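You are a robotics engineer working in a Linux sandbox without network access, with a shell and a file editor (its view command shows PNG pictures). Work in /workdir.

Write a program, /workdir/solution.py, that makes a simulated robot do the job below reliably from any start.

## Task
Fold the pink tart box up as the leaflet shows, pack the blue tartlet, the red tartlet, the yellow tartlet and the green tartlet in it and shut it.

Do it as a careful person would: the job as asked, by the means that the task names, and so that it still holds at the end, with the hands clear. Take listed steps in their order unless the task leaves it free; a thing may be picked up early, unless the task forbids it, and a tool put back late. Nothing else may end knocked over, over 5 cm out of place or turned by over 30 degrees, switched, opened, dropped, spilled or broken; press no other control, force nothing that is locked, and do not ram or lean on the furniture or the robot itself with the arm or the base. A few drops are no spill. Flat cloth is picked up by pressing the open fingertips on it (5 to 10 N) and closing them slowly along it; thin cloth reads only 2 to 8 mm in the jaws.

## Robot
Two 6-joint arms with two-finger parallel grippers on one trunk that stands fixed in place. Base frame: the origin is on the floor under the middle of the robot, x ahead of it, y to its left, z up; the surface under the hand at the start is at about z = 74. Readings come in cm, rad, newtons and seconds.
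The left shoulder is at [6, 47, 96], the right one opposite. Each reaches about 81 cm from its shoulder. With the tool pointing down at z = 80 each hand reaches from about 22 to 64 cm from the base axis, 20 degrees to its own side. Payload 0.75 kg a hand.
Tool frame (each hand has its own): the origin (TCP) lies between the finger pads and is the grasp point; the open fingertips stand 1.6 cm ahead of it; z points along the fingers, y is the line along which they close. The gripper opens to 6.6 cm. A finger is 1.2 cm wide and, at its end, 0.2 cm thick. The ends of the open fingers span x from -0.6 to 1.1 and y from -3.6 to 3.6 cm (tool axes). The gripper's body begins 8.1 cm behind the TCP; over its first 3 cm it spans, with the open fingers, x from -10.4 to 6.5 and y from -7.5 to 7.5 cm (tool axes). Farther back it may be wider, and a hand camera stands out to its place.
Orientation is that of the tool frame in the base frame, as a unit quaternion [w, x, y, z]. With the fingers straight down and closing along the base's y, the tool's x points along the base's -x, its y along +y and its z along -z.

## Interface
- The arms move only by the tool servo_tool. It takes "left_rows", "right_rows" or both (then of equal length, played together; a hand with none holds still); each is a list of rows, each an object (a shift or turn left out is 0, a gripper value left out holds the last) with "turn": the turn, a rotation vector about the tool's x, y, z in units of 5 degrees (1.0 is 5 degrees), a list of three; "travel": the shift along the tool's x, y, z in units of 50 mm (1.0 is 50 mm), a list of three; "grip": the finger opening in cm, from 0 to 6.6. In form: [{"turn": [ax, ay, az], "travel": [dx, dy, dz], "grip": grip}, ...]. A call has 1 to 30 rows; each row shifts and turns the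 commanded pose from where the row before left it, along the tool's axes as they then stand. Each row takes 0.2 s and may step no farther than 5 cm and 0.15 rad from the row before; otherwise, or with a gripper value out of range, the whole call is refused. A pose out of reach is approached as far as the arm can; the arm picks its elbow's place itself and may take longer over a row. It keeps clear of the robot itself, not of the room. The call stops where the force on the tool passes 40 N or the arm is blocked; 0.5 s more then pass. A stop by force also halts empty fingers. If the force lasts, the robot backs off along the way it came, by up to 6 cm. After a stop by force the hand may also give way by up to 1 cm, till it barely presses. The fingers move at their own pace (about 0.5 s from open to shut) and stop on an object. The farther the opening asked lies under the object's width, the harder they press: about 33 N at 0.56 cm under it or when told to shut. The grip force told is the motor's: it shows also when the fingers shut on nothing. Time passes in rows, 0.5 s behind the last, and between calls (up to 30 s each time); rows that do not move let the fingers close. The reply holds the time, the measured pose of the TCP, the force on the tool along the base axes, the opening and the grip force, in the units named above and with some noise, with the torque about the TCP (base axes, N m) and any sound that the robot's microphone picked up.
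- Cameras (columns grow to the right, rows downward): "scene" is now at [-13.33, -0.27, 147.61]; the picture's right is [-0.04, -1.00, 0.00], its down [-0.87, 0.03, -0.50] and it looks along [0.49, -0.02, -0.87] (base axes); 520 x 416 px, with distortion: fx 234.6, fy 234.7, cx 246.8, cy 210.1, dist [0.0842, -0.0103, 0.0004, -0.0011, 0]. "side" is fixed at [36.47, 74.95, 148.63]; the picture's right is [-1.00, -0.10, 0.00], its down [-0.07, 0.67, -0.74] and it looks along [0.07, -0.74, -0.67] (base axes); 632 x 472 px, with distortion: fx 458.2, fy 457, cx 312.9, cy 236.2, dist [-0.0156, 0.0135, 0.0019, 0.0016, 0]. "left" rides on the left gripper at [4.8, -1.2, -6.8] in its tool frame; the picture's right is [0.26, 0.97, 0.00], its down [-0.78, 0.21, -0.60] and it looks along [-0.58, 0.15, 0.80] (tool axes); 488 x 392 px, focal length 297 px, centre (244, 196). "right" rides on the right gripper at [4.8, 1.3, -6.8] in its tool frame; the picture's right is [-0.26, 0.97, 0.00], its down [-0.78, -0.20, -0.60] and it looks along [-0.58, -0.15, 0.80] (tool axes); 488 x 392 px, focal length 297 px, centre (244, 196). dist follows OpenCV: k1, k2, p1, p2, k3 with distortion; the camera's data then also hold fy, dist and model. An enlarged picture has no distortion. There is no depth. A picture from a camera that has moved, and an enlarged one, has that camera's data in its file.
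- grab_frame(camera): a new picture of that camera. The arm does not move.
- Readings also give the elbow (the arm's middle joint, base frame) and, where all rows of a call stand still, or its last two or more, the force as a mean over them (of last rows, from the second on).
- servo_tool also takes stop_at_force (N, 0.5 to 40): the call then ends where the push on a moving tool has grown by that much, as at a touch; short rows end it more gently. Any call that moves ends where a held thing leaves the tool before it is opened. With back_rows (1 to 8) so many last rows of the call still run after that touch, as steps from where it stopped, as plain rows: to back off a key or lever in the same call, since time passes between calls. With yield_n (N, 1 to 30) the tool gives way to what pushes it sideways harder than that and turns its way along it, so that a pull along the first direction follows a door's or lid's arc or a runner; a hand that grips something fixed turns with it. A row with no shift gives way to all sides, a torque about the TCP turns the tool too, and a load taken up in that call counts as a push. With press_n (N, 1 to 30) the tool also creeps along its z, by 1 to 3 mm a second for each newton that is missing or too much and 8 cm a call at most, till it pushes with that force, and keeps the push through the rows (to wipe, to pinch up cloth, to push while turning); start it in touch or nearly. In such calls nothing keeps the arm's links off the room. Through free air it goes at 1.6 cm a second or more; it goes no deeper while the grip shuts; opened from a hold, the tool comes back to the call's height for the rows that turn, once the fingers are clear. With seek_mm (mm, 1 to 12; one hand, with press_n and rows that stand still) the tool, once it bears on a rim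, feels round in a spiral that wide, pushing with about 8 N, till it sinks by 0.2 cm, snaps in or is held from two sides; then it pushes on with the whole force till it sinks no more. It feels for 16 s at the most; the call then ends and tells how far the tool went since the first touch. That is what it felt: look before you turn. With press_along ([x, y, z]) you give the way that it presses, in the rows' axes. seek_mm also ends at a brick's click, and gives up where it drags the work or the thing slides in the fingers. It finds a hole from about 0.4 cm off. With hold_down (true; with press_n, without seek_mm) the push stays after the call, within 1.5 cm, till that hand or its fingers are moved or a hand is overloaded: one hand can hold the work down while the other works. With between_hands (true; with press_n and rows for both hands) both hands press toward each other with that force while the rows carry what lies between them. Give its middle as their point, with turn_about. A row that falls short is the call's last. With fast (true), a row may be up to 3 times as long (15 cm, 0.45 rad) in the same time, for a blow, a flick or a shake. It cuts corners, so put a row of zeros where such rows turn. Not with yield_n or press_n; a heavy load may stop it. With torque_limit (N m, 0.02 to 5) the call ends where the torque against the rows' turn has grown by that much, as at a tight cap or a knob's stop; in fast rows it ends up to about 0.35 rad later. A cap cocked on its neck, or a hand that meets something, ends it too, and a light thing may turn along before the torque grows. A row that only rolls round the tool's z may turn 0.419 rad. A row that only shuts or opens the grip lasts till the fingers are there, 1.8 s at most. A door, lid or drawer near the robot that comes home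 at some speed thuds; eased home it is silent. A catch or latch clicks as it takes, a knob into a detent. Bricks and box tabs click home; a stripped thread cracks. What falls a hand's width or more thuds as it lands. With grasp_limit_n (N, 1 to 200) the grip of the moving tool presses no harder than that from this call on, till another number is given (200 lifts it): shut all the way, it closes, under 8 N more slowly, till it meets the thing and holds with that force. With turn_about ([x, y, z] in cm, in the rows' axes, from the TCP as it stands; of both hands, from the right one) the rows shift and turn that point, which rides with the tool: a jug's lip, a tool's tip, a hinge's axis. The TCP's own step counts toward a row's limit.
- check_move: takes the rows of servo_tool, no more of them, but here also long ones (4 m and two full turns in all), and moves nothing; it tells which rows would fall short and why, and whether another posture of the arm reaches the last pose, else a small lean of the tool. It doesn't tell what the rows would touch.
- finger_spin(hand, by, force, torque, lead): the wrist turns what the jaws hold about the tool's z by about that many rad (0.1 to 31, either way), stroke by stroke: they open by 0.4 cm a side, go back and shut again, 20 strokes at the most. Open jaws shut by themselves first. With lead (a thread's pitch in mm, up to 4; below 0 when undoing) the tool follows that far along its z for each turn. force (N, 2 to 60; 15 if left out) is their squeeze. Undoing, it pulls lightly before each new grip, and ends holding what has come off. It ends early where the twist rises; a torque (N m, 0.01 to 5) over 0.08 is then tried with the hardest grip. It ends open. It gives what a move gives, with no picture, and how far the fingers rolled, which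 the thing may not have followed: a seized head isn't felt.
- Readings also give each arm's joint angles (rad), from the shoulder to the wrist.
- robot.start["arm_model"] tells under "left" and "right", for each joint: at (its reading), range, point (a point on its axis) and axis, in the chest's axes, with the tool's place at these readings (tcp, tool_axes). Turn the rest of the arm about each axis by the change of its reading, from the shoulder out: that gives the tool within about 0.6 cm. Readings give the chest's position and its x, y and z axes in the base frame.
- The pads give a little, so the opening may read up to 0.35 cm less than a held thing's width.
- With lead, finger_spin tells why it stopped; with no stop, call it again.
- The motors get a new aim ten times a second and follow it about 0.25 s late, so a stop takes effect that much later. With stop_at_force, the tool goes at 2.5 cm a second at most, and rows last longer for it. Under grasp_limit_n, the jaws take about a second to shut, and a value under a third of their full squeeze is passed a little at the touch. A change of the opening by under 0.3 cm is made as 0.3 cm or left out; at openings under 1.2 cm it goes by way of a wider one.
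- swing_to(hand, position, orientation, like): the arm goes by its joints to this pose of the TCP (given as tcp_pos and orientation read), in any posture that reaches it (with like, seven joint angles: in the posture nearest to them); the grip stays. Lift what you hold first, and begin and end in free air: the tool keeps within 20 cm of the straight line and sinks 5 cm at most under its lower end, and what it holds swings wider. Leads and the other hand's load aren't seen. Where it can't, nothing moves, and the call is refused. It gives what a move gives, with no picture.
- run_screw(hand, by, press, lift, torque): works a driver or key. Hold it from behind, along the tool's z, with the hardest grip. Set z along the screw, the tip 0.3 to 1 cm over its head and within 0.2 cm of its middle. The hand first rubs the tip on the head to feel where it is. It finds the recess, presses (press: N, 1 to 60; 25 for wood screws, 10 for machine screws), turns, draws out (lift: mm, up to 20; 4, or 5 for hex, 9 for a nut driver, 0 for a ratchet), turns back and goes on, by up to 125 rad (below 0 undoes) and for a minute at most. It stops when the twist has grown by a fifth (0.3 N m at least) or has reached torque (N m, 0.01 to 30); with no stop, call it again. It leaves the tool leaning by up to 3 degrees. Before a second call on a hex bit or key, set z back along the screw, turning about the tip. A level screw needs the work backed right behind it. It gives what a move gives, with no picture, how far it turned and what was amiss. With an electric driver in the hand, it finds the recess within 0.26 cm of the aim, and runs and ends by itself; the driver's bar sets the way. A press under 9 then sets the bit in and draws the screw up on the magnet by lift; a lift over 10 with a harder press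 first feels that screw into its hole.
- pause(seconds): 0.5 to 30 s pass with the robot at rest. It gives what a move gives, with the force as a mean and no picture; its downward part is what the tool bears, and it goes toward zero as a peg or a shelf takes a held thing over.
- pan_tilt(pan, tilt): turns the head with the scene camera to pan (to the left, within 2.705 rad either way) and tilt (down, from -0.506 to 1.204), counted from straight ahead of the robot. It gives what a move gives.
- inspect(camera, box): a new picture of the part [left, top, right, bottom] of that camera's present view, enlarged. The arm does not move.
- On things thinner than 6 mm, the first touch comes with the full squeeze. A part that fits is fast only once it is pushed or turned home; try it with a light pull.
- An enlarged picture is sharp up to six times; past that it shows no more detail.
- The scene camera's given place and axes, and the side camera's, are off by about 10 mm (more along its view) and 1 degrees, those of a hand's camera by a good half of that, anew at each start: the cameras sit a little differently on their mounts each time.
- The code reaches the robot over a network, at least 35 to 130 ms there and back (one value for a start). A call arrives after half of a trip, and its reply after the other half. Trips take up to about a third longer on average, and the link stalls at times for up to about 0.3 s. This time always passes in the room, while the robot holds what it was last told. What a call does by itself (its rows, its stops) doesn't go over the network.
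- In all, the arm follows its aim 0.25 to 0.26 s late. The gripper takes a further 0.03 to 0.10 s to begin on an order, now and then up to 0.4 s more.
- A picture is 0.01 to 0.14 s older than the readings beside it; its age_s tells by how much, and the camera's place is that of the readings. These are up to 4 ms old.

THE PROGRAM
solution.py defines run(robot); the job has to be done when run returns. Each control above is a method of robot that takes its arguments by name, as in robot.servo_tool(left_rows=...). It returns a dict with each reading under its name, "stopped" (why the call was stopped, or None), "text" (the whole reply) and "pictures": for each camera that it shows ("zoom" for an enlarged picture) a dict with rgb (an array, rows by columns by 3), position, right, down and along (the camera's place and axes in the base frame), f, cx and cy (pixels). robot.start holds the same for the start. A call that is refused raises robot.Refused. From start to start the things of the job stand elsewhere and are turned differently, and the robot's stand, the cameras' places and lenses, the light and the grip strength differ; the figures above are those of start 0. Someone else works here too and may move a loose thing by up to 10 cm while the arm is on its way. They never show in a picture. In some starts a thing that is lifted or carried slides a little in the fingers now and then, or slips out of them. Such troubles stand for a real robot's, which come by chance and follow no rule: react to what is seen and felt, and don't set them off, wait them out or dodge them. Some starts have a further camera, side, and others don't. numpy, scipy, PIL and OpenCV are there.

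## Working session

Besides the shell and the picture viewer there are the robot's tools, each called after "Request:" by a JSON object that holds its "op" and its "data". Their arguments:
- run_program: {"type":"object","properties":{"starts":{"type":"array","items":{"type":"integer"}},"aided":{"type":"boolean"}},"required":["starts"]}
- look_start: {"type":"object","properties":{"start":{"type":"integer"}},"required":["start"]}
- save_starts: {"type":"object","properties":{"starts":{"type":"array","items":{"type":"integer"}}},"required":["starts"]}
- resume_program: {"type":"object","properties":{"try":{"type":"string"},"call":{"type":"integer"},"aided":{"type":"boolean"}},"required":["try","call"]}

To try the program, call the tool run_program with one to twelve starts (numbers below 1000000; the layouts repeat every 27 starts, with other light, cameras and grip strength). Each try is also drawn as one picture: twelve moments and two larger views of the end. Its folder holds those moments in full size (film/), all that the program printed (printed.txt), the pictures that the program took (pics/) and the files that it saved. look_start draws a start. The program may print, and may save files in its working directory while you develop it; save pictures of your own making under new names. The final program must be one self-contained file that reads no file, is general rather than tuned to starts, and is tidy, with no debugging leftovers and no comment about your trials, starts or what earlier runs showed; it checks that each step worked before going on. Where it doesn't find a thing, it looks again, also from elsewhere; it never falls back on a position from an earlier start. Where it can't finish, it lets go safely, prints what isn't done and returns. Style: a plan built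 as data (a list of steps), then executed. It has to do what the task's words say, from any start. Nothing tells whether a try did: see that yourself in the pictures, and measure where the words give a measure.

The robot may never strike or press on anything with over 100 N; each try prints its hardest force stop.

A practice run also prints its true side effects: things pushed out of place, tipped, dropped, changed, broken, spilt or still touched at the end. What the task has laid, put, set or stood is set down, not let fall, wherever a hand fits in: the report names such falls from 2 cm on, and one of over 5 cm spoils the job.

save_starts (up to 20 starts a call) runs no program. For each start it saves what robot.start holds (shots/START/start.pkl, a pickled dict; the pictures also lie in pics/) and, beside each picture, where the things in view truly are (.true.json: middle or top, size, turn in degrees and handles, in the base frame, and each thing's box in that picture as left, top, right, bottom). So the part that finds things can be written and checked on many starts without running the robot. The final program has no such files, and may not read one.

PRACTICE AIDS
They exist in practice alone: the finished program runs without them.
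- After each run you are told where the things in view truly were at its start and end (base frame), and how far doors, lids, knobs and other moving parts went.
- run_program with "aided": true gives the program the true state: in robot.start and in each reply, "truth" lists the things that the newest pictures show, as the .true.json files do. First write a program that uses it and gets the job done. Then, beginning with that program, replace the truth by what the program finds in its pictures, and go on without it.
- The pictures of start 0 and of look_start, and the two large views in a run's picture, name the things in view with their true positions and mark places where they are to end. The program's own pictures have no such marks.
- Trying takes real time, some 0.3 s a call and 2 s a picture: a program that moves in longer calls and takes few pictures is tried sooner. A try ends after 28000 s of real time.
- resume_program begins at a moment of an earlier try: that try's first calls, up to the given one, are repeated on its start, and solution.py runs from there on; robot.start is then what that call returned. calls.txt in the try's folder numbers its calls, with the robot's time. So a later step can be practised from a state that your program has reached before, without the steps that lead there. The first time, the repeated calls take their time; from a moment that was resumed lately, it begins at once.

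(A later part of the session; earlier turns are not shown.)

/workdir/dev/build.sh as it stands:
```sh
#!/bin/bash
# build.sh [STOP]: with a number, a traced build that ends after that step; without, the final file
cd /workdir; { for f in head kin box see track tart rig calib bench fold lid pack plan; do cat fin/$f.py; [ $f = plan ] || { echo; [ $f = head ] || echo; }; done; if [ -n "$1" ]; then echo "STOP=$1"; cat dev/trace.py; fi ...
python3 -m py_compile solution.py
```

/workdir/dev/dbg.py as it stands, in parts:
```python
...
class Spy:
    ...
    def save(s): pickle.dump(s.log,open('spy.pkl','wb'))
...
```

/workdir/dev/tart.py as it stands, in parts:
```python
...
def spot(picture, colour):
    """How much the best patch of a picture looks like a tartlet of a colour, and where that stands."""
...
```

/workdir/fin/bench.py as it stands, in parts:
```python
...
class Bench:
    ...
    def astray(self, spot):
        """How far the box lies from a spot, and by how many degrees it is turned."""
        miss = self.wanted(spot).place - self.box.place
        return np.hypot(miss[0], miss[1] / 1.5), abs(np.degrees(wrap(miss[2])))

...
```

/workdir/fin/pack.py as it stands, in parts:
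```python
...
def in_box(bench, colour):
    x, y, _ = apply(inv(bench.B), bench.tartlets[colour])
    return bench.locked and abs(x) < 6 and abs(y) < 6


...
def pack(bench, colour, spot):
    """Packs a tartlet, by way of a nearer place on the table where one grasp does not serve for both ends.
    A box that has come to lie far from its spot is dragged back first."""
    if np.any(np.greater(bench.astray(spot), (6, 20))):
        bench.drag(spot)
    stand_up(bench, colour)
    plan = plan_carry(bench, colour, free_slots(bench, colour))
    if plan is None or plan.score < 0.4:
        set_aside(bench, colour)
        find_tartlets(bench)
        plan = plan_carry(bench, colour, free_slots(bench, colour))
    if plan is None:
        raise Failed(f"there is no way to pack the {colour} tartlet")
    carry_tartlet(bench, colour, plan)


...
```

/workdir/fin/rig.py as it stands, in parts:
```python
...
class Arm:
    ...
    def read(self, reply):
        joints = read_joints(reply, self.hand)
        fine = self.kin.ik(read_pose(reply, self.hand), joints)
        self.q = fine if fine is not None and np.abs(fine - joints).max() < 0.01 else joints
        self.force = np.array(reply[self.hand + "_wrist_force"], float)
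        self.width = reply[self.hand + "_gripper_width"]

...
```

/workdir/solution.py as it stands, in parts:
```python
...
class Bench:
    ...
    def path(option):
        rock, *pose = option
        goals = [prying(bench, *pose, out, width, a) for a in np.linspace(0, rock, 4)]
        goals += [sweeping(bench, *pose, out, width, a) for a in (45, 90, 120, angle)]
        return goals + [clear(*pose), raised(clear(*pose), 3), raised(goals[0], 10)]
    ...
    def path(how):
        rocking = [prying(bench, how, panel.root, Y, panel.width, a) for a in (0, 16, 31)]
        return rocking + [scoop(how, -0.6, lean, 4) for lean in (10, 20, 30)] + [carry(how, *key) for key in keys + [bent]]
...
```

```bash
cd /workdir && python3 - <<'E'
def sub(f,a,b):
    s=open(f).read(); assert s.count(a)==1,(f,a,s.count(a)); open(f,'w').write(s.replace(a,b))
sub('fin/pack.py','''    A box that has come to lie far from its spot is dragged back first."""
    if np.any(np.greater(bench.astray(spot), (6, 20))):
''','''    A box that is still empty is first dragged back if it has come to lie far from its spot."""
    if np.any(np.greater(bench.astray(spot), (6, 20))) and not any(in_box(bench, other) for other in bench.tartlets):
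''')
E
awk '{print $4,$5,$6,$7}' runs/071_start1033/calls.txt | sort | uniq -c; grep -n -i "stop\|force" runs/071_start1033/calls.txt runs/071_start1026/calls.txt | head; cat fin/rig.py | sed -n 95,234p
```

```text
     32 grab_frame   
    138 inspect   
     42 pause   
    517 servo_tool   
                         "grip": float(np.clip(self.grip, 0, OPEN))})
        return rows


class Rig:
    """Both arms, moved in true poses of the base frame, and the cameras."""

    def __init__(self, robot):
        self.robot, self.heard = robot, ""
        self.arm = {hand: Arm(hand, robot.start) for hand in SIDE}
        self.scene, self.scene_mount = robot.start["pictures"]["scene"], np.eye(4)

    def listen(self, reply):
        self.heard += " ".join(line for line in reply["text"].split("\n") if line.startswith("heard"))
        return reply

    def take(self, reply):
        for arm in self.arm.values():
            arm.read(reply)
        return self.listen(reply)

    def wait(self, seconds):
        self.take(self.robot.pause(seconds=seconds))

    def eye(self, picture):
        """The true frame of the camera that took a picture."""
        if "hand" not in picture:
            return picture["told"] @ self.scene_mount
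        arm = self.arm[picture["hand"]]
        return arm.kin.fk(picture["q"] + arm.offset) @ arm.camera @ arm.mount

    def hand_picture(self, hand):
        arm = self.arm[hand]
        picture = dict(self.robot.grab_frame(camera=hand)["pictures"][hand], hand=hand)
        q = arm.kin.ik(camera_frame(picture) @ inv(arm.camera), arm.q)
        picture["q"] = q if q is not None and np.abs(q - arm.q).max() < 0.02 else arm.q
        return dict(picture, frame=self.eye(picture))

    def scene_picture(self, points):
        """An enlarged picture from the head that takes in some points."""
        uv = project(self.scene, inv(camera_frame(self.scene)), points)[0]
        size = np.array(self.scene["rgb"].shape[1::-1])
        half = np.minimum((np.ptp(uv, axis=0) * 1.06 / size).max(), 1) * size / 2
        middle = np.clip((uv.min(0) + uv.max(0)) / 2, half, size - half)
        part = np.r_[middle - half, middle + half].astype(int).tolist()
        picture = dict(self.listen(self.robot.inspect(camera="scene", box=part))["pictures"]["zoom"])
        picture["told"] = camera_frame(picture)
        return dict(picture, frame=self.eye(picture))

    def turn_head(self, pan, tilt):
        self.take(self.robot.pan_tilt(pan=pan, tilt=tilt))
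        self.scene = self.robot.grab_frame(camera="scene")["pictures"]["scene"]

    def regain(self, hand):
        """Makes the place where a hand has got to its commanded pose, so that this is known again."""
        now = self.take(self.robot.pause(seconds=0.5))
        with suppress(self.robot.Refused):
            self.take(self.robot.swing_to(hand=hand, position=now[hand + "_tcp_pos"], orientation=now[hand + "_orientation"],
                                          like=now[hand + "_joint angles"]))
        self.arm[hand].command = read_pose(now, hand)

    def play(self, paths, resumes=2, **options):
        """Runs one list of (joints, grip, push) for each hand, all of one length.
        Takes the move up again where it was only interrupted."""
        rows, due = {hand: [] for hand in paths}, []
        for k, points in enumerate(zip(*paths.values())):
            commands = {hand: self.arm[hand].lead(*point) for hand, point in zip(paths, points)}
            parts = max(self.arm[hand].parts(command) for hand, command in commands.items())
            due += [k] * parts
            for hand, command in commands.items():
                rows[hand] += self.arm[hand].rows(command, parts)
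        for i in range(0, len(due), 30):
            reply = self.take(self.robot.servo_tool(**{hand + "_rows": rows[hand][i:i + 30] for hand in rows}, **options))
            stop, short = reply["stopped"], re.search(r"out of reach.*", reply["text"])
            if stop:
                for arm in self.arm.values():
                    arm.command = arm.kin.fk(arm.q)
                slipped = re.search(r"row (\d+).*held thing left", stop)
                row = i + int(slipped[1]) - 1 if slipped else None
            elif short:
                for hand in paths:
                    self.regain(hand)
                row = min(i + 30, len(due)) - 1 if all(float(cm) < 1 for cm in re.findall(r"short by ([\d.]+) cm", short[0])) else None
            else:
                continue
            if row is None or not resumes:
                for hand in SIDE if stop else paths:
                    self.arm[hand].restart()
                raise Failed(f"a move was cut short: {stop or short[0]}")
            rest = {hand: path[due[row]:] for hand, path in paths.items()}
            idle = {hand: [arm.point()] * (due[-1] + 1 - due[row]) for hand, arm in self.arm.items()}
            return self.play({**idle, **rest}, resumes - 1, **options)

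    def run(self, stages, speed=2.0, joints=False, rows=1, **options):
        """Goes through stages {hand: goal}, on straight lines or by the joints, each in so many rows at least."""
        hands = [hand for hand in SIDE if any(hand in stage for stage in stages)]
        paths = {hand: [self.arm[hand].point()] for hand in hands}
        for stage in stages:
            n = rows
            while True:
                legs = {hand: self.leg(hand, paths[hand][-1], stage.get(hand), n, joints) for hand in hands}
                need = max(self.strain(hand, [paths[hand][-1]] + legs[hand], speed) for hand in hands)
                if need <= 1.001:
                    break
                n = max(n + 1, int(n * need))
                if n > 150:
                    raise Failed("a move passes a singular posture")
            for hand in hands:
                paths[hand] += legs[hand]
        self.play({hand: path[1:] for hand, path in paths.items()}, **options)

    def leg(self, hand, begin, goal, n, joints):
        arm, (q, grip, push) = self.arm[hand], begin
        if goal is None:
            return [begin] * n
        target, end_grip = q if goal.at is None else goal.at, grip if goal.grip is None else goal.grip
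        start, points = arm.kin.fk(q + arm.offset), []
        end = target if target.ndim == 1 else arm.solve(target) if joints else None
        for i in range(1, n + 1):
            q = begin[0] + (end - begin[0]) * i / n if end is not None else arm.solve(blend(start, target, i / n))
            if q is None:
                raise Failed(f"the {hand} arm does not reach {np.round(target[:3, 3])}")
            points.append((q, grip + (end_grip - grip) * i / n, push + (goal.push - push) * i / n))
        return points

    def strain(self, hand, path, speed):
        """The longest step of a path, as a share of what a row may do."""
        poses = [self.arm[hand].kin.fk(q) for q, _, _ in path]
        steps = [inv(a) @ b for a, b in zip(poses, poses[1:])]
        return max(max(np.linalg.norm(s[:3, 3]) for s in steps) / speed, max(np.linalg.norm(rotvec(s[:3, :3])) for s in steps) / 0.1,
                   np.abs(np.diff([q for q, _, _ in path], axis=0)).max() / 0.2)

    def settle(self, hand):
        """Works off what is left between aim and reading, for a hand in free air."""
        arm = self.arm[hand]
        for within in (0.2, 0.25, 0.3, 0.38):
            if np.linalg.norm(arm.pose()[:3, 3] - arm.goal()[:3, 3]) < within:
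                return
            arm.learn()
            self.play({hand: [arm.point()]})
```

```bash
cd /workdir && dev/build.sh 99 && export K=0.011 LOAD=.1 NOEW=1 BOX="(39.8,-4,0.026)" && FROM=16 TO=17 python3 dev/sim.py 25 1 2>&1 | tail -5 | cut -c1-150; dev/build.sh && python3 dev/lint.py && rm -rf keep/fin072 && cp -r fin keep/fin072 && cp solution.py keep/solution072.py
cat > dev/check.py <<'E'
"""check.py RUN: for each try the picture with the packed box and the last one"""
import sys,glob,os
from PIL import Image, ImageDraw
runs=sorted(glob.glob(f'/workdir/runs/{sys.argv[1]}_start*')); w,h=250,200; im=Image.new('RGB',(6*w,h*((len(runs)+2)//3)))
for i,r in enumerate(runs):
    P=sorted(glob.glob(r+'/pics/*.png'),key=lambda p:int(os.path.basename(p).split('_')[0])); k=max(j for j,p in enumerate(P) if 'zoom' not in p)
    for j,p in enumerate((P[min(k+3,len(P)-1)],P[-1])):
        a=Image.open(p).convert('RGB'); a.thumbnail((w,h)); xy=((i%3*2+j)*w,i//3*h); im.paste(a,xy); ImageDraw.Draw(im).text((xy[0]+3,xy[1]+3),r.split('start')[1],fill='yellow')
im.save(f'/workdir/pics/check{sys.argv[1]}.png')
E
python3 dev/check.py 071
```

```text
   plan blue [41. 41.] 1.14 left 20 40 0 [43.09 -4.55] 1s
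16 #338 t708 k the blue tartlet  39.9,-2.7,3 
   plan red [51. 37.] 1.03 left 10 0 40 [36.9  -4.84] 1s
17 #359 t739 ck the red tartlet  39.9,-2.7,3 
== sim 25 time 739 calls 40 pics 0 real 13
2002 lines; longest 136 ; over 140: 0 ; over 150: 0
```

View /workdir/pics/check071.png

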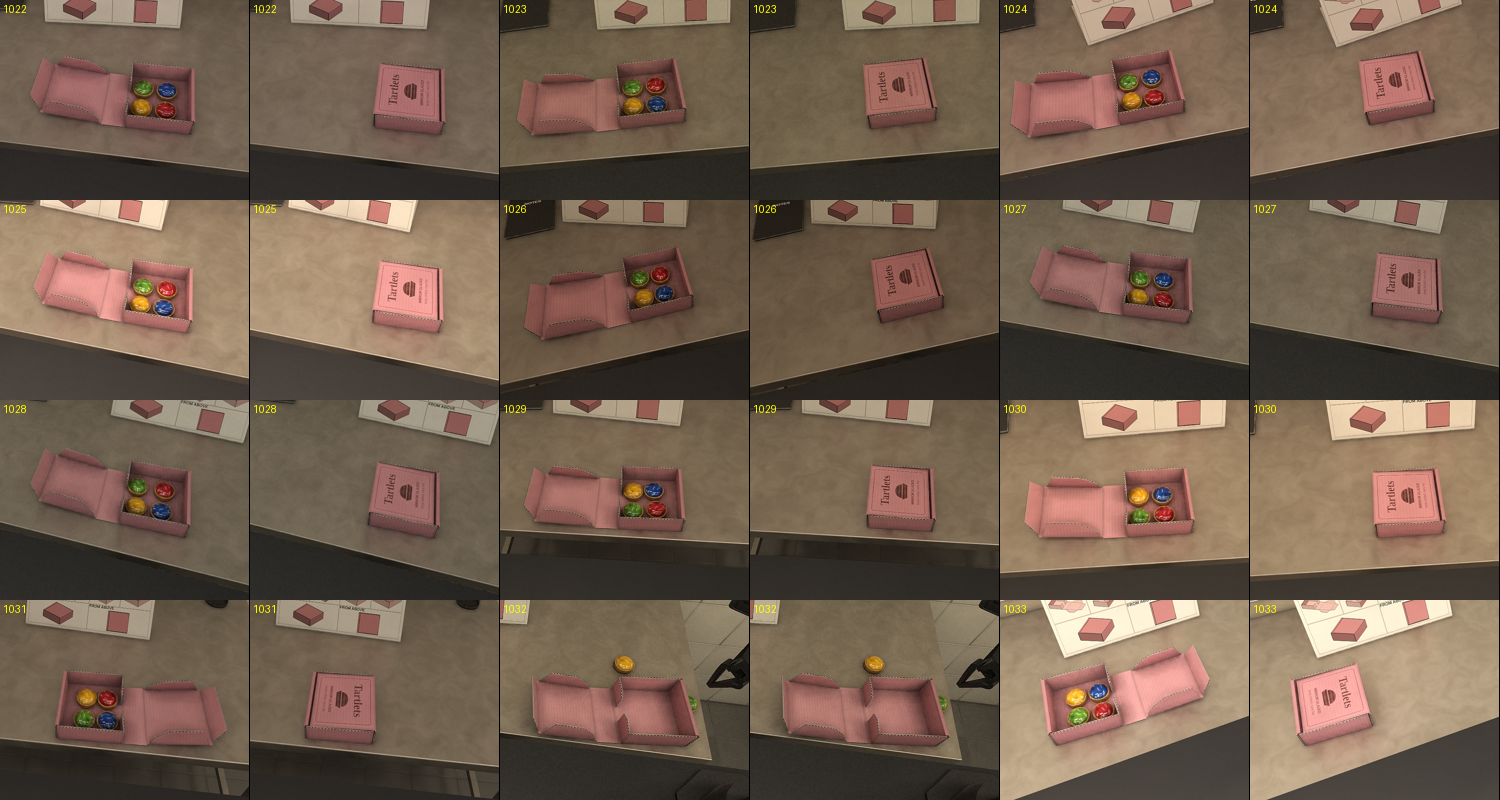

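Request:
{"op": "run_program", "data": {"starts": [1034,1035,1036,1037,1038,1039,1040,1041,1042,1043,1044,1045]}}

```text
start 1034: the program ran to its end; ended at 1132 s after 522 calls; force stops 0; side effects: none; picture: runs/072_start1034/film.png
truly, at the start (base frame, cm): pink tart box middle [36.1, 2.2, 74.1], turned 4.0 degrees; blue tartlet middle [64.8, 24.8, 75.4], turned 25.0 degrees; pink tart box inside top [36.1, 2.4, 74.3], turned 4.0 degrees; red tartlet middle [42.9, 42.2, 75.4], turned 10.0 degrees; yellow tartlet middle [35.4, -35.4, 75.4], turned 98.0 degrees; green tartlet middle [59.4, -38.3, 75.4], turned -27.0 degrees; pink tart box back wall middle [35.4, 13.3, 74.1], turned to -0.0 degrees (shut 90.0, open 0.0); pink tart box left back ear middle [24.4, 12.2, 74.1], turned to 0.0 degrees (shut 90.0, open 0.0); pink tart box lid middle [34.6, 23.7, 74.1], turned to 0.0 degrees (shut 90.0, open 0.0); pink tart box right back ear middle [46.3, 13.7, 74.1], turned to 0.0 degrees (shut 90.0, open 0.0); pink tart box left side middle [25.1, 1.5, 74.1], turned to -0.0 degrees (shut 90.0, open 0.0); pink tart box left lid wing middle [24.7, 23.4, 74.1], turned to 0.0 degrees (shut 90.0, open 0.0); pink tart box right side middle [47.1, 3.0, 74.1], turned to -0.0 degrees (shut 90.0, open 0.0); pink tart box right lid wing middle [44.5, 24.7, 74.1], turned to 0.0 degrees (shut 90.0, open 0.0); pink tart box left front ear middle [25.9, -9.2, 74.1], turned to -0.0 degrees (shut 90.0, open 0.0); pink tart box front wall middle [36.9, -8.8, 74.1], turned to -0.0 degrees (shut 90.0, open 0.0)
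truly, at the end (base frame, cm): pink tart box middle [40.2, -3.8, 74.1], turned 1.0 degrees; blue tartlet middle [43.6, -5.5, 75.7], turned -10.0 degrees; pink tart box inside top [40.2, -3.7, 74.3], turned 1.0 degrees; red tartlet middle [37.6, -5.7, 75.7], turned -32.0 degrees; yellow tartlet middle [36.9, 0.6, 75.7], turned 173.0 degrees; green tartlet middle [43.0, 0.6, 75.7], turned 16.0 degrees; pink tart box wall top middle [40.4, -11.7, 79.8], turned to 93.2 degrees (shut 90.0, open 0.0); pink tart box left front ear middle [35.2, -11.8, 77.0], turned to 89.6 degrees (shut 90.0, open 0.0); pink tart box front wall middle [40.4, -12.0, 77.0], turned to 89.5 degrees (shut 90.0, open 0.0); pink tart box inner wall middle [40.4, -11.3, 77.0], turned to 86.1 degrees (shut 90.0, open 0.0); pink tart box lid flap middle [40.4, -10.8, 76.8], turned to 85.4 degrees (shut 90.0, open 0.0); pink tart box right front ear middle [45.6, -11.6, 77.0], turned to 89.6 degrees (shut 90.0, open 0.0); pink tart box left back ear middle [34.9, 3.9, 77.0], turned to 90.0 degrees (shut 90.0, open 0.0); pink tart box back wall middle [40.1, 4.4, 77.0], turned to 88.0 degrees (shut 90.0, open 0.0); pink tart box left side middle [32.1, -4.0, 77.0], turned to 89.8 degrees (shut 90.0, open 0.0); pink tart box left lid wing middle [32.5, -3.5, 77.3], turned to 89.6 degrees (shut 90.0, open 0.0)
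truly, parts that move: pink tart box back wall turns from 90 (shut) to 0 (open) degrees: -0 at the start, -0.2 to 90.5 on the way, 88 at the end; pink tart box left back ear turns from 90 (shut) to 0 (open) degrees: 0 at the start, -49.5 to 154.2 on the way, 90 at the end; pink tart box lid turns from 90 (shut) to 0 (open) degrees: 0 at the start, -0.4 to 94.4 on the way, 94.4 at the end; pink tart box right back ear turns from 90 (shut) to 0 (open) degrees: 0 at the start, -66.6 to 155.3 on the way, 89.5 at the end; pink tart box left side turns from 90 (shut) to 0 (open) degrees: -0 at the start, -0 to 152.2 on the way, 89.8 at the end; pink tart box left lid wing turns from 90 (shut) to 0 (open) degrees: 0 at the start, 0 to 163.3 on the way, 89.6 at the end; pink tart box right side turns from 90 (shut) to 0 (open) degrees: -0 at the start, -0 to 157.6 on the way, 90 at the end; pink tart box right lid wing turns from 90 (shut) to 0 (open) degrees: 0 at the start, 0 to 166.1 on the way, 98 at the end
The box is folded, packed and shut.

start 1035: the program ran to its end; ended at 1223 s after 555 calls; force stops 0; side effects: none; picture: runs/072_start1035/film.png
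truly, at the start (base frame, cm): pink tart box middle [44.7, -7.7, 74.1], turned 4.0 degrees; blue tartlet middle [33.7, 43.1, 75.4], turned 113.0 degrees; pink tart box inside top [44.7, -7.5, 74.3], turned 4.0 degrees; red tartlet middle [47.9, 47.8, 75.4], turned -178.0 degrees; yellow tartlet middle [51.0, -36.3, 75.4], turned 58.0 degrees; green tartlet middle [31.5, -30.9, 75.4], turned -36.0 degrees; pink tart box left lid wing middle [33.2, 13.3, 74.1], turned to 0.0 degrees (shut 90.0, open 0.0); pink tart box lid middle [43.1, 13.7, 74.1], turned to 0.0 degrees (shut 90.0, open 0.0); pink tart box left back ear middle [32.9, 2.2, 74.1], turned to 0.0 degrees (shut 90.0, open 0.0); pink tart box lid flap middle [42.3, 23.7, 74.1], turned to 0.0 degrees (shut 90.0, open 0.0); pink tart box left front ear middle [34.6, -19.3, 74.1], turned to -0.0 degrees (shut 90.0, open 0.0); pink tart box left side middle [33.8, -8.6, 74.1], turned to -0.0 degrees (shut 90.0, open 0.0); pink tart box back wall middle [43.9, 3.3, 74.1], turned to -0.0 degrees (shut 90.0, open 0.0); pink tart box front wall middle [45.6, -18.7, 74.1], turned to -0.0 degrees (shut 90.0, open 0.0); pink tart box wall top middle [45.8, -21.9, 74.1], turned to -0.0 degrees (shut 90.0, open 0.0); pink tart box right lid wing middle [52.9, 14.8, 74.1], turned to 0.0 degrees (shut 90.0, open 0.0)
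truly, at the end (base frame, cm): pink tart box middle [39.4, -2.5, 74.1], turned -3.0 degrees; blue tartlet middle [36.3, -4.3, 75.7], turned 40.0 degrees; pink tart box inside top [39.4, -2.3, 74.3], turned -3.0 degrees; red tartlet middle [42.6, -4.3, 75.7], turned 107.0 degrees; yellow tartlet middle [36.4, 2.2, 75.7], turned 175.0 degrees; green tartlet middle [42.6, 1.9, 75.7], turned -65.0 degrees; pink tart box wall top middle [39.0, -10.3, 79.8], turned to 92.4 degrees (shut 90.0, open 0.0); pink tart box left front ear middle [33.8, -10.1, 77.0], turned to 89.6 degrees (shut 90.0, open 0.0); pink tart box front wall middle [39.0, -10.6, 77.0], turned to 89.5 degrees (shut 90.0, open 0.0); pink tart box inner wall middle [39.0, -9.9, 77.0], turned to 86.9 degrees (shut 90.0, open 0.0); pink tart box lid flap middle [39.1, -9.5, 77.0], turned to 85.9 degrees (shut 90.0, open 0.0); pink tart box right front ear middle [44.2, -10.5, 77.0], turned to 89.6 degrees (shut 90.0, open 0.0); pink tart box left back ear middle [34.6, 5.6, 77.0], turned to 89.8 degrees (shut 90.0, open 0.0); pink tart box back wall middle [39.8, 5.8, 77.0], turned to 87.9 degrees (shut 90.0, open 0.0); pink tart box lid middle [39.4, -1.8, 79.6], turned to 93.9 degrees (shut 90.0, open 0.0)
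truly, parts that move: pink tart box left lid wing turns from 90 (shut) to 0 (open) degrees: 0 at the start, 0 to 160 on the way, 88.4 at the end; pink tart box lid turns from 90 (shut) to 0 (open) degrees: 0 at the start, -0.4 to 94.1 on the way, 93.9 at the end; pink tart box left back ear turns from 90 (shut) to 0 (open) degrees: 0 at the start, -38.8 to 156 on the way, 89.8 at the end; pink tart box lid flap turns from 90 (shut) to 0 (open) degrees: 0 at the start, -33.6 to 123.9 on the way, 85.9 at the end; pink tart box left front ear turns from 90 (shut) to 0 (open) degrees: -0 at the start, -38.8 to 155.2 on the way, 89.6 at the end; pink tart box left side turns from 90 (shut) to 0 (open) degrees: -0 at the start, -0 to 149.5 on the way, 90.1 at the end; pink tart box back wall turns from 90 (shut) to 0 (open) degrees: -0 at the start, -0.2 to 90.5 on the way, 87.9 at the end; pink tart box front wall turns from 90 (shut) to 0 (open) degrees: -0 at the start, -0.2 to 90.5 on the way, 89.5 at the end
The box is folded, packed and shut.

start 1036: the program ran to its end; ended at 1598 s after 716 calls; force stops 2, the hardest at 46 N; side effects: none; picture: runs/072_start1036/film.png
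truly, at the start (base frame, cm): pink tart box middle [39.4, 11.0, 74.1], turned -11.0 degrees; blue tartlet middle [32.3, 45.8, 75.4], turned -71.0 degrees; pink tart box inside top [39.4, 11.2, 74.3], turned -11.0 degrees; red tartlet middle [53.0, 52.4, 75.4], turned -57.0 degrees; yellow tartlet middle [26.9, -28.7, 75.4], turned 35.0 degrees; green tartlet middle [39.1, -21.6, 75.4], turned 26.0 degrees; pink tart box lid middle [43.5, 32.1, 74.1], turned to 0.0 degrees (shut 90.0, open 0.0); pink tart box left lid wing middle [33.8, 34.3, 74.1], turned to 0.0 degrees (shut 90.0, open 0.0); pink tart box lid flap middle [45.4, 42.0, 74.1], turned to 0.0 degrees (shut 90.0, open 0.0); pink tart box back wall middle [41.5, 21.8, 74.1], turned to -0.0 degrees (shut 90.0, open 0.0); pink tart box right lid wing middle [53.3, 30.6, 74.1], turned to 0.0 degrees (shut 90.0, open 0.0); pink tart box inner wall middle [36.1, -6.1, 74.1], turned to -0.0 degrees (shut 90.0, open 0.0); pink tart box left front ear middle [26.6, 2.5, 74.1], turned to -0.0 degrees (shut 90.0, open 0.0); pink tart box wall top middle [36.7, -3.0, 74.1], turned to -0.0 degrees (shut 90.0, open 0.0); pink tart box left back ear middle [30.6, 23.6, 74.1], turned to 0.0 degrees (shut 90.0, open 0.0); pink tart box front wall middle [37.3, 0.2, 74.1], turned to -0.0 degrees (shut 90.0, open 0.0)
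truly, at the end (base frame, cm): pink tart box middle [39.7, -3.2, 74.1], turned 1.0 degrees; blue tartlet middle [42.6, -5.0, 75.7], turned -172.0 degrees; red tartlet middle [36.4, -5.2, 75.7], turned -81.0 degrees; yellow tartlet middle [36.7, 1.1, 75.7], turned 62.0 degrees; green tartlet middle [42.4, 1.2, 75.7], turned -7.0 degrees; pink tart box wall top middle [39.8, -11.1, 79.8], turned to 92.6 degrees (shut 90.0, open 0.0); pink tart box left front ear middle [34.6, -11.2, 77.0], turned to 89.6 degrees (shut 90.0, open 0.0); pink tart box front wall middle [39.8, -11.4, 77.0], turned to 89.5 degrees (shut 90.0, open 0.0); pink tart box inner wall middle [39.8, -10.7, 77.0], turned to 86.6 degrees (shut 90.0, open 0.0); pink tart box lid flap middle [39.8, -10.3, 77.2], turned to 86.8 degrees (shut 90.0, open 0.0); pink tart box right front ear middle [45.0, -11.0, 77.0], turned to 89.6 degrees (shut 90.0, open 0.0); pink tart box left back ear middle [34.3, 4.5, 77.0], turned to 90.0 degrees (shut 90.0, open 0.0); pink tart box back wall middle [39.5, 5.0, 77.0], turned to 87.9 degrees (shut 90.0, open 0.0); pink tart box left side middle [31.5, -3.4, 77.0], turned to 89.9 degrees (shut 90.0, open 0.0); pink tart box left lid wing middle [31.9, -3.0, 77.5], turned to 88.3 degrees (shut 90.0, open 0.0); pink tart box lid middle [39.7, -2.5, 79.7], turned to 93.0 degrees (shut 90.0, open 0.0)
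truly, parts that move: pink tart box lid turns from 90 (shut) to 0 (open) degrees: 0 at the start, -0.3 to 93 on the way, 93 at the end; pink tart box left lid wing turns from 90 (shut) to 0 (open) degrees: 0 at the start, 0 to 163.2 on the way, 88.3 at the end; pink tart box lid flap turns from 90 (shut) to 0 (open) degrees: 0 at the start, -41.4 to 127.1 on the way, 86.8 at the end; pink tart box back wall turns from 90 (shut) to 0 (open) degrees: -0 at the start, -1.2 to 90.4 on the way, 87.9 at the end; pink tart box right lid wing turns from 90 (shut) to 0 (open) degrees: 0 at the start, 0 to 165.4 on the way, 97.5 at the end; pink tart box inner wall turns from 90 (shut) to 0 (open) degrees: -0 at the start, -0 to 137.6 on the way, 86.6 at the end; pink tart box left front ear turns from 90 (shut) to 0 (open) degrees: -0 at the start, -57.6 to 158.1 on the way, 89.6 at the end; pink tart box wall top turns from 90 (shut) to 0 (open) degrees: -0 at the start, -4.6 to 94.1 on the way, 92.6 at the end
The box is folded, packed and shut.

start 1037: the program ran to its end; ended at 1172 s after 551 calls; force stops 0; side effects: none; picture: runs/072_start1037/film.png
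truly, at the start (base frame, cm): pink tart box middle [47.2, 17.2, 74.1], turned 161.0 degrees; blue tartlet middle [29.2, 31.8, 75.4], turned -124.0 degrees; pink tart box inside top [47.2, 17.0, 74.3], turned 161.0 degrees; red tartlet middle [44.9, 44.8, 75.4], turned -9.0 degrees; yellow tartlet middle [58.2, -16.5, 75.4], turned 174.0 degrees; green tartlet middle [51.4, -36.3, 75.4], turned 173.0 degrees; pink tart box right lid wing middle [30.8, -0.3, 74.1], turned to 0.0 degrees (shut 90.0, open 0.0); pink tart box right side middle [36.8, 20.7, 74.1], turned to -0.0 degrees (shut 90.0, open 0.0); pink tart box lid flap middle [37.0, -12.7, 74.1], turned to 0.0 degrees (shut 90.0, open 0.0); pink tart box lid middle [40.3, -3.2, 74.1], turned to 0.0 degrees (shut 90.0, open 0.0); pink tart box right front ear middle [40.3, 30.9, 74.1], turned to -0.0 degrees (shut 90.0, open 0.0); pink tart box right back ear middle [33.3, 10.6, 74.1], turned to 0.0 degrees (shut 90.0, open 0.0); pink tart box front wall middle [50.8, 27.6, 74.1], turned to -0.0 degrees (shut 90.0, open 0.0); pink tart box back wall middle [43.7, 6.7, 74.1], turned to -0.0 degrees (shut 90.0, open 0.0); pink tart box wall top middle [51.9, 30.6, 74.1], turned to -0.0 degrees (shut 90.0, open 0.0); pink tart box left lid wing middle [49.5, -6.7, 74.1], turned to 0.0 degrees (shut 90.0, open 0.0)
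truly, at the end (base frame, cm): pink tart box middle [40.5, 3.2, 74.1], turned 177.0 degrees; blue tartlet middle [36.9, -1.0, 75.7], turned 72.0 degrees; pink tart box inside top [40.5, 3.0, 74.3], turned 177.0 degrees; red tartlet middle [43.2, -1.5, 75.7], turned -60.0 degrees; yellow tartlet middle [43.8, 4.7, 75.7], turned 157.0 degrees; green tartlet middle [37.3, 5.3, 75.7], turned -89.0 degrees; pink tart box wall top middle [40.9, 11.0, 79.8], turned to 93.1 degrees (shut 90.0, open 0.0); pink tart box right front ear middle [35.7, 11.3, 77.0], turned to 89.6 degrees (shut 90.0, open 0.0); pink tart box front wall middle [41.0, 11.4, 77.0], turned to 89.5 degrees (shut 90.0, open 0.0); pink tart box inner wall middle [40.9, 10.6, 77.0], turned to 86.2 degrees (shut 90.0, open 0.0); pink tart box lid flap middle [40.9, 10.2, 76.8], turned to 85.4 degrees (shut 90.0, open 0.0); pink tart box left front ear middle [46.2, 10.7, 77.0], turned to 89.6 degrees (shut 90.0, open 0.0); pink tart box right back ear middle [34.9, -4.3, 77.0], turned to 90.1 degrees (shut 90.0, open 0.0); pink tart box back wall middle [40.1, -5.1, 77.0], turned to 88.0 degrees (shut 90.0, open 0.0); pink tart box right side middle [32.4, 3.6, 77.0], turned to 89.7 degrees (shut 90.0, open 0.0); pink tart box right lid wing middle [32.9, 3.1, 77.3], turned to 91.2 degrees (shut 90.0, open 0.0)
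truly, parts that move: pink tart box right lid wing turns from 90 (shut) to 0 (open) degrees: 0 at the start, 0 to 165.3 on the way, 91.2 at the end; pink tart box right side turns from 90 (shut) to 0 (open) degrees: -0 at the start, -0 to 154.4 on the way, 89.7 at the end; pink tart box lid flap turns from 90 (shut) to 0 (open) degrees: 0 at the start, -37 to 131.9 on the way, 85.4 at the end; pink tart box lid turns from 90 (shut) to 0 (open) degrees: 0 at the start, -0.4 to 94.4 on the way, 94.4 at the end; pink tart box right front ear turns from 90 (shut) to 0 (open) degrees: -0 at the start, -57 to 156.4 on the way, 89.6 at the end; pink tart box right back ear turns from 90 (shut) to 0 (open) degrees: 0 at the start, -56.9 to 157 on the way, 90.1 at the end; pink tart box front wall turns from 90 (shut) to 0 (open) degrees: -0 at the start, -0.2 to 90.5 on the way, 89.5 at the end; pink tart box back wall turns from 90 (shut) to 0 (open) degrees: -0 at the start, -0.2 to 90.7 on the way, 88 at the end
The box is folded, packed and shut.

start 1038: the program ran to its end; ended at 1136 s after 525 calls; force stops 0; side effects: none; picture: runs/072_start1038/film.png
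truly, at the start (base frame, cm): pink tart box middle [38.2, -4.4, 74.1], turned -29.0 degrees; blue tartlet middle [52.0, 34.9, 75.4], turned 134.0 degrees; pink tart box inside top [38.2, -4.3, 74.3], turned -29.0 degrees; red tartlet middle [39.0, 41.4, 75.4], turned 83.0 degrees; yellow tartlet middle [47.6, -36.9, 75.4], turned 42.0 degrees; green tartlet middle [37.8, -32.9, 75.4], turned 172.0 degrees; pink tart box front wall middle [32.8, -14.1, 74.1], turned to -0.0 degrees (shut 90.0, open 0.0); pink tart box wall top middle [31.2, -16.9, 74.1], turned to -0.0 degrees (shut 90.0, open 0.0); pink tart box inner wall middle [29.7, -19.6, 74.1], turned to -0.0 degrees (shut 90.0, open 0.0); pink tart box left front ear middle [23.3, -8.5, 74.1], turned to -0.0 degrees (shut 90.0, open 0.0); pink tart box right front ear middle [42.5, -19.2, 74.1], turned to -0.0 degrees (shut 90.0, open 0.0); pink tart box left side middle [28.5, 0.9, 74.1], turned to -0.0 degrees (shut 90.0, open 0.0); pink tart box right side middle [47.8, -9.8, 74.1], turned to -0.0 degrees (shut 90.0, open 0.0); pink tart box left back ear middle [33.8, 10.3, 74.1], turned to 0.0 degrees (shut 90.0, open 0.0); pink tart box back wall middle [43.5, 5.2, 74.1], turned to -0.0 degrees (shut 90.0, open 0.0); pink tart box right back ear middle [53.0, -0.4, 74.1], turned to 0.0 degrees (shut 90.0, open 0.0)
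truly, at the end (base frame, cm): pink tart box middle [39.5, -3.6, 74.1], turned 1.0 degrees; blue tartlet middle [42.5, -5.2, 75.7], turned 74.0 degrees; pink tart box inside top [39.5, -3.4, 74.3], turned 1.0 degrees; red tartlet middle [36.1, -5.5, 75.7], turned 42.0 degrees; yellow tartlet middle [42.8, 0.9, 75.7], turned 80.0 degrees; green tartlet middle [36.1, 0.7, 75.7], turned -74.0 degrees; pink tart box wall top middle [39.7, -11.5, 79.8], turned to 92.6 degrees (shut 90.0, open 0.0); pink tart box left front ear middle [34.5, -11.6, 77.0], turned to 89.6 degrees (shut 90.0, open 0.0); pink tart box front wall middle [39.7, -11.8, 77.0], turned to 89.5 degrees (shut 90.0, open 0.0); pink tart box inner wall middle [39.7, -11.1, 77.0], turned to 86.6 degrees (shut 90.0, open 0.0); pink tart box lid flap middle [39.7, -10.6, 77.0], turned to 86.0 degrees (shut 90.0, open 0.0); pink tart box right front ear middle [44.9, -11.3, 77.0], turned to 89.6 degrees (shut 90.0, open 0.0); pink tart box left back ear middle [34.1, 4.1, 77.0], turned to 90.0 degrees (shut 90.0, open 0.0); pink tart box left side middle [31.3, -3.8, 77.0], turned to 89.7 degrees (shut 90.0, open 0.0); pink tart box back wall middle [39.3, 4.7, 77.0], turned to 87.9 degrees (shut 90.0, open 0.0); pink tart box left lid wing middle [31.7, -3.3, 77.4], turned to 88.4 degrees (shut 90.0, open 0.0)
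truly, parts that move: pink tart box front wall turns from 90 (shut) to 0 (open) degrees: -0 at the start, -0.2 to 90.6 on the way, 89.5 at the end; pink tart box wall top turns from 90 (shut) to 0 (open) degrees: -0 at the start, -0 to 94 on the way, 92.6 at the end; pink tart box inner wall turns from 90 (shut) to 0 (open) degrees: -0 at the start, -0 to 136.1 on the way, 86.6 at the end; pink tart box left front ear turns from 90 (shut) to 0 (open) degrees: -0 at the start, -47.2 to 156.9 on the way, 89.6 at the end; pink tart box right front ear turns from 90 (shut) to 0 (open) degrees: -0 at the start, -73.7 to 155.4 on the way, 89.6 at the end; pink tart box left side turns from 90 (shut) to 0 (open) degrees: -0 at the start, -0 to 151.6 on the way, 89.7 at the end; pink tart box right side turns from 90 (shut) to 0 (open) degrees: -0 at the start, -0 to 159.7 on the way, 90 at the end; pink tart box left back ear turns from 90 (shut) to 0 (open) degrees: 0 at the start, -47.2 to 154.1 on the way, 90 at the end
The box is folded, packed and shut.

start 1039: the program ran to its end; ended at 1176 s after 559 calls; force stops 0; side effects: none; picture: runs/072_start1039/film.png
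truly, at the start (base frame, cm): pink tart box middle [46.7, 6.4, 74.1], turned 16.0 degrees; blue tartlet middle [60.2, 31.0, 75.4], turned -148.0 degrees; pink tart box inside top [46.6, 6.6, 74.3], turned 16.0 degrees; red tartlet middle [58.4, 42.4, 75.4], turned -92.0 degrees; yellow tartlet middle [46.5, -28.2, 75.4], turned 152.0 degrees; green tartlet middle [59.5, -26.5, 75.4], turned -55.0 degrees; pink tart box left front ear middle [39.2, -7.0, 74.1], turned to -0.0 degrees (shut 90.0, open 0.0); pink tart box left side middle [36.1, 3.3, 74.1], turned to -0.0 degrees (shut 90.0, open 0.0); pink tart box lid middle [40.7, 27.1, 74.1], turned to 0.0 degrees (shut 90.0, open 0.0); pink tart box right lid wing middle [50.1, 30.2, 74.1], turned to 0.0 degrees (shut 90.0, open 0.0); pink tart box lid flap middle [37.8, 36.7, 74.1], turned to 0.0 degrees (shut 90.0, open 0.0); pink tart box front wall middle [49.8, -4.2, 74.1], turned to -0.0 degrees (shut 90.0, open 0.0); pink tart box wall top middle [50.7, -7.2, 74.1], turned to -0.0 degrees (shut 90.0, open 0.0); pink tart box inner wall middle [51.6, -10.3, 74.1], turned to -0.0 degrees (shut 90.0, open 0.0); pink tart box left lid wing middle [31.1, 24.6, 74.1], turned to 0.0 degrees (shut 90.0, open 0.0); pink tart box back wall middle [43.6, 17.0, 74.1], turned to -0.0 degrees (shut 90.0, open 0.0)
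truly, at the end (base frame, cm): pink tart box middle [39.4, -3.8, 74.1], turned 1.0 degrees; blue tartlet middle [36.3, -5.9, 75.7], turned -155.0 degrees; pink tart box inside top [39.4, -3.7, 74.3], turned 1.0 degrees; red tartlet middle [42.8, -5.3, 75.7], turned -132.0 degrees; yellow tartlet middle [36.1, 0.3, 75.7], turned -105.0 degrees; green tartlet middle [42.4, 0.6, 75.7], turned -25.0 degrees; pink tart box wall top middle [39.6, -11.7, 79.8], turned to 92.1 degrees (shut 90.0, open 0.0); pink tart box left front ear middle [34.4, -11.8, 77.0], turned to 89.6 degrees (shut 90.0, open 0.0); pink tart box front wall middle [39.6, -12.0, 77.0], turned to 89.5 degrees (shut 90.0, open 0.0); pink tart box inner wall middle [39.6, -11.3, 77.0], turned to 87.2 degrees (shut 90.0, open 0.0); pink tart box lid flap middle [39.6, -10.8, 76.8], turned to 85.4 degrees (shut 90.0, open 0.0); pink tart box right front ear middle [44.8, -11.5, 77.0], turned to 89.6 degrees (shut 90.0, open 0.0); pink tart box left side middle [31.2, -4.0, 77.0], turned to 90.3 degrees (shut 90.0, open 0.0); pink tart box back wall middle [39.2, 4.4, 77.0], turned to 88.0 degrees (shut 90.0, open 0.0); pink tart box left back ear middle [34.0, 3.9, 77.0], turned to 90.0 degrees (shut 90.0, open 0.0); pink tart box left lid wing middle [31.7, -3.6, 77.3], turned to 90.0 degrees (shut 90.0, open 0.0)
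truly, parts that move: pink tart box left front ear turns from 90 (shut) to 0 (open) degrees: -0 at the start, -65.9 to 153.7 on the way, 89.6 at the end; pink tart box left side turns from 90 (shut) to 0 (open) degrees: -0 at the start, -0 to 157.1 on the way, 90.3 at the end; pink tart box lid turns from 90 (shut) to 0 (open) degrees: 0 at the start, -0.3 to 94.4 on the way, 94.4 at the end; pink tart box right lid wing turns from 90 (shut) to 0 (open) degrees: 0 at the start, 0 to 167.9 on the way, 98.5 at the end; pink tart box lid flap turns from 90 (shut) to 0 (open) degrees: 0 at the start, -42.4 to 121.7 on the way, 85.4 at the end; pink tart box front wall turns from 90 (shut) to 0 (open) degrees: -0 at the start, -0.2 to 90.5 on the way, 89.5 at the end; pink tart box wall top turns from 90 (shut) to 0 (open) degrees: -0 at the start, -1.8 to 94.1 on the way, 92.1 at the end; pink tart box inner wall turns from 90 (shut) to 0 (open) degrees: -0 at the start, -0 to 135 on the way, 87.2 at the end
The box is folded, packed and shut.

start 1040: the program ran to its end; ended at 1181 s after 547 calls; force stops 0; side effects: none; picture: runs/072_start1040/film.png
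truly, at the start (base frame, cm): pink tart box middle [45.1, -3.2, 74.1], turned 16.0 degrees; blue tartlet middle [64.8, 41.1, 75.4], turned -27.0 degrees; pink tart box inside top [45.1, -3.0, 74.3], turned 16.0 degrees; red tartlet middle [42.1, 43.0, 75.4], turned 133.0 degrees; yellow tartlet middle [69.7, -20.2, 75.4], turned -169.0 degrees; green tartlet middle [54.8, -30.5, 75.4], turned 51.0 degrees; pink tart box lid middle [39.3, 17.5, 74.1], turned to 0.0 degrees (shut 90.0, open 0.0); pink tart box lid flap middle [36.5, 27.2, 74.1], turned to 0.0 degrees (shut 90.0, open 0.0); pink tart box left lid wing middle [29.6, 15.1, 74.1], turned to 0.0 degrees (shut 90.0, open 0.0); pink tart box right lid wing middle [48.7, 20.5, 74.1], turned to 0.0 degrees (shut 90.0, open 0.0); pink tart box back wall middle [42.1, 7.4, 74.1], turned to -0.0 degrees (shut 90.0, open 0.0); pink tart box left back ear middle [31.6, 4.1, 74.1], turned to 0.0 degrees (shut 90.0, open 0.0); pink tart box left side middle [34.5, -6.2, 74.1], turned to -0.0 degrees (shut 90.0, open 0.0); pink tart box right back ear middle [52.8, 10.1, 74.1], turned to 0.0 degrees (shut 90.0, open 0.0); pink tart box left front ear middle [37.5, -16.6, 74.1], turned to -0.0 degrees (shut 90.0, open 0.0); pink tart box front wall middle [48.1, -13.8, 74.1], turned to -0.0 degrees (shut 90.0, open 0.0)
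truly, at the end (base frame, cm): pink tart box middle [38.5, -3.3, 74.1], turned -2.0 degrees; blue tartlet middle [35.6, -4.9, 75.7], turned -51.0 degrees; pink tart box inside top [38.5, -3.2, 74.3], turned -2.0 degrees; red tartlet middle [41.2, -5.5, 75.7], turned 54.0 degrees; yellow tartlet middle [37.0, 1.2, 75.7], turned -133.0 degrees; green tartlet middle [43.0, 0.7, 75.7], turned 65.0 degrees; pink tart box wall top middle [38.2, -11.2, 79.9], turned to 89.3 degrees (shut 90.0, open 0.0); pink tart box left front ear middle [33.0, -11.0, 77.0], turned to 89.6 degrees (shut 90.0, open 0.0); pink tart box front wall middle [38.2, -11.5, 77.0], turned to 89.5 degrees (shut 90.0, open 0.0); pink tart box inner wall middle [38.2, -10.8, 77.0], turned to 90.0 degrees (shut 90.0, open 0.0); pink tart box lid flap middle [38.2, -10.3, 76.8], turned to 85.5 degrees (shut 90.0, open 0.0); pink tart box right front ear middle [43.4, -11.4, 77.0], turned to 89.6 degrees (shut 90.0, open 0.0); pink tart box left back ear middle [33.6, 4.7, 77.0], turned to 89.5 degrees (shut 90.0, open 0.0); pink tart box back wall middle [38.8, 4.9, 77.0], turned to 87.9 degrees (shut 90.0, open 0.0); pink tart box lid middle [38.5, -2.6, 79.5], turned to 94.4 degrees (shut 90.0, open 0.0); pink tart box left side middle [30.3, -3.0, 77.0], turned to 89.7 degrees (shut 90.0, open 0.0)
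truly, parts that move: pink tart box lid turns from 90 (shut) to 0 (open) degrees: 0 at the start, -0.3 to 94.4 on the way, 94.4 at the end; pink tart box lid flap turns from 90 (shut) to 0 (open) degrees: 0 at the start, -35.5 to 125.5 on the way, 85.5 at the end; pink tart box left lid wing turns from 90 (shut) to 0 (open) degrees: 0 at the start, 0 to 165.9 on the way, 89.9 at the end; pink tart box right lid wing turns from 90 (shut) to 0 (open) degrees: 0 at the start, 0 to 166.4 on the way, 97 at the end; pink tart box back wall turns from 90 (shut) to 0 (open) degrees: -0 at the start, -0.6 to 90.5 on the way, 87.9 at the end; pink tart box left back ear turns from 90 (shut) to 0 (open) degrees: 0 at the start, -59.2 to 153.4 on the way, 89.5 at the end; pink tart box left side turns from 90 (shut) to 0 (open) degrees: -0 at the start, -0 to 155.1 on the way, 89.7 at the end; pink tart box right back ear turns from 90 (shut) to 0 (open) degrees: 0 at the start, -44.4 to 156.9 on the way, 89.5 at the end
The box is folded, packed and shut.

start 1041: the program ran to its end; ended at 1197 s after 572 calls; force stops 0; side effects: none; picture: runs/072_start1041/film.png
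truly, at the start (base frame, cm): pink tart box middle [40.9, 0.9, 74.1], turned -10.0 degrees; blue tartlet middle [69.7, 37.1, 75.4], turned 45.0 degrees; pink tart box inside top [40.9, 1.0, 74.3], turned -10.0 degrees; red tartlet middle [35.9, 36.3, 75.4], turned -31.0 degrees; yellow tartlet middle [41.1, -30.5, 75.4], turned 0.0 degrees; green tartlet middle [64.8, -31.1, 75.4], turned 0.0 degrees; pink tart box left lid wing middle [35.1, 24.2, 74.1], turned to 0.0 degrees (shut 90.0, open 0.0); pink tart box left back ear middle [32.0, 13.5, 74.1], turned to 0.0 degrees (shut 90.0, open 0.0); pink tart box lid middle [44.8, 22.0, 74.1], turned to 0.0 degrees (shut 90.0, open 0.0); pink tart box back wall middle [42.9, 11.7, 74.1], turned to -0.0 degrees (shut 90.0, open 0.0); pink tart box lid flap middle [46.6, 31.9, 74.1], turned to 0.0 degrees (shut 90.0, open 0.0); pink tart box left side middle [30.1, 2.9, 74.1], turned to -0.0 degrees (shut 90.0, open 0.0); pink tart box wall top middle [38.3, -13.1, 74.1], turned to -0.0 degrees (shut 90.0, open 0.0); pink tart box inner wall middle [37.7, -16.2, 74.1], turned to -0.0 degrees (shut 90.0, open 0.0); pink tart box right lid wing middle [54.6, 20.6, 74.1], turned to 0.0 degrees (shut 90.0, open 0.0); pink tart box front wall middle [38.9, -10.0, 74.1], turned to -0.0 degrees (shut 90.0, open 0.0)
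truly, at the end (base frame, cm): pink tart box middle [39.6, -1.8, 74.1], turned 0.0 degrees; blue tartlet middle [36.0, -3.4, 75.7], turned -45.0 degrees; red tartlet middle [42.6, -3.6, 75.7], turned -114.0 degrees; yellow tartlet middle [42.6, 2.6, 75.7], turned -10.0 degrees; green tartlet middle [36.1, 2.9, 75.7], turned 114.0 degrees; pink tart box wall top middle [39.6, -9.7, 79.8], turned to 91.5 degrees (shut 90.0, open 0.0); pink tart box left front ear middle [34.4, -9.7, 77.0], turned to 89.6 degrees (shut 90.0, open 0.0); pink tart box front wall middle [39.6, -10.0, 77.0], turned to 89.5 degrees (shut 90.0, open 0.0); pink tart box inner wall middle [39.6, -9.3, 77.0], turned to 87.7 degrees (shut 90.0, open 0.0); pink tart box lid flap middle [39.6, -8.8, 77.0], turned to 86.1 degrees (shut 90.0, open 0.0); pink tart box right front ear middle [44.8, -9.6, 77.0], turned to 89.6 degrees (shut 90.0, open 0.0); pink tart box left back ear middle [34.3, 6.0, 77.0], turned to 89.6 degrees (shut 90.0, open 0.0); pink tart box back wall middle [39.5, 6.5, 77.0], turned to 87.9 degrees (shut 90.0, open 0.0); pink tart box right back ear middle [44.7, 6.1, 77.0], turned to 89.5 degrees (shut 90.0, open 0.0)
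truly, parts that move: pink tart box left lid wing turns from 90 (shut) to 0 (open) degrees: 0 at the start, 0 to 168.4 on the way, 89.3 at the end; pink tart box left back ear turns from 90 (shut) to 0 (open) degrees: 0 at the start, -62 to 150.7 on the way, 89.6 at the end; pink tart box lid turns from 90 (shut) to 0 (open) degrees: 0 at the start, -0.3 to 93.7 on the way, 93.7 at the end; pink tart box back wall turns from 90 (shut) to 0 (open) degrees: -0 at the start, -0.5 to 90.5 on the way, 87.9 at the end; pink tart box lid flap turns from 90 (shut) to 0 (open) degrees: 0 at the start, -34.9 to 125.4 on the way, 86.1 at the end; pink tart box left side turns from 90 (shut) to 0 (open) degrees: -0 at the start, -0 to 156 on the way, 89.7 at the end; pink tart box wall top turns from 90 (shut) to 0 (open) degrees: -0 at the start, -0.1 to 93.2 on the way, 91.5 at the end; pink tart box inner wall turns from 90 (shut) to 0 (open) degrees: -0 at the start, -0 to 133.1 on the way, 87.7 at the end
The box is folded, packed and shut.

start 1042: the program ran to its end; ended at 1143 s after 541 calls; force stops 0; side effects: none; picture: runs/072_start1042/film.png
truly, at the start (base frame, cm): pink tart box middle [35.0, -8.8, 74.1], turned -34.0 degrees; blue tartlet middle [31.5, 23.4, 75.4], turned -21.0 degrees; pink tart box inside top [35.1, -8.6, 74.3], turned -34.0 degrees; red tartlet middle [48.0, 38.8, 75.4], turned -50.0 degrees; yellow tartlet middle [34.0, -40.5, 75.4], turned -60.0 degrees; green tartlet middle [44.6, -42.2, 75.4], turned 45.0 degrees; pink tart box left back ear middle [31.9, 6.3, 74.1], turned to 0.0 degrees (shut 90.0, open 0.0); pink tart box left lid wing middle [39.1, 14.9, 74.1], turned to 0.0 degrees (shut 90.0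, open 0.0); pink tart box back wall middle [41.2, 0.4, 74.1], turned to -0.0 degrees (shut 90.0, open 0.0); pink tart box lid middle [47.1, 9.1, 74.1], turned to 0.0 degrees (shut 90.0, open 0.0); pink tart box right front ear middle [38.1, -23.9, 74.1], turned to -0.0 degrees (shut 90.0, open 0.0); pink tart box left side middle [25.9, -2.6, 74.1], turned to -0.0 degrees (shut 90.0, open 0.0); pink tart box lid flap middle [52.7, 17.4, 74.1], turned to 0.0 degrees (shut 90.0, open 0.0); pink tart box inner wall middle [25.3, -23.2, 74.1], turned to -0.0 degrees (shut 90.0, open 0.0); pink tart box wall top middle [27.1, -20.6, 74.1], turned to -0.0 degrees (shut 90.0, open 0.0); pink tart box right side middle [44.2, -15.0, 74.1], turned to -0.0 degrees (shut 90.0, open 0.0)
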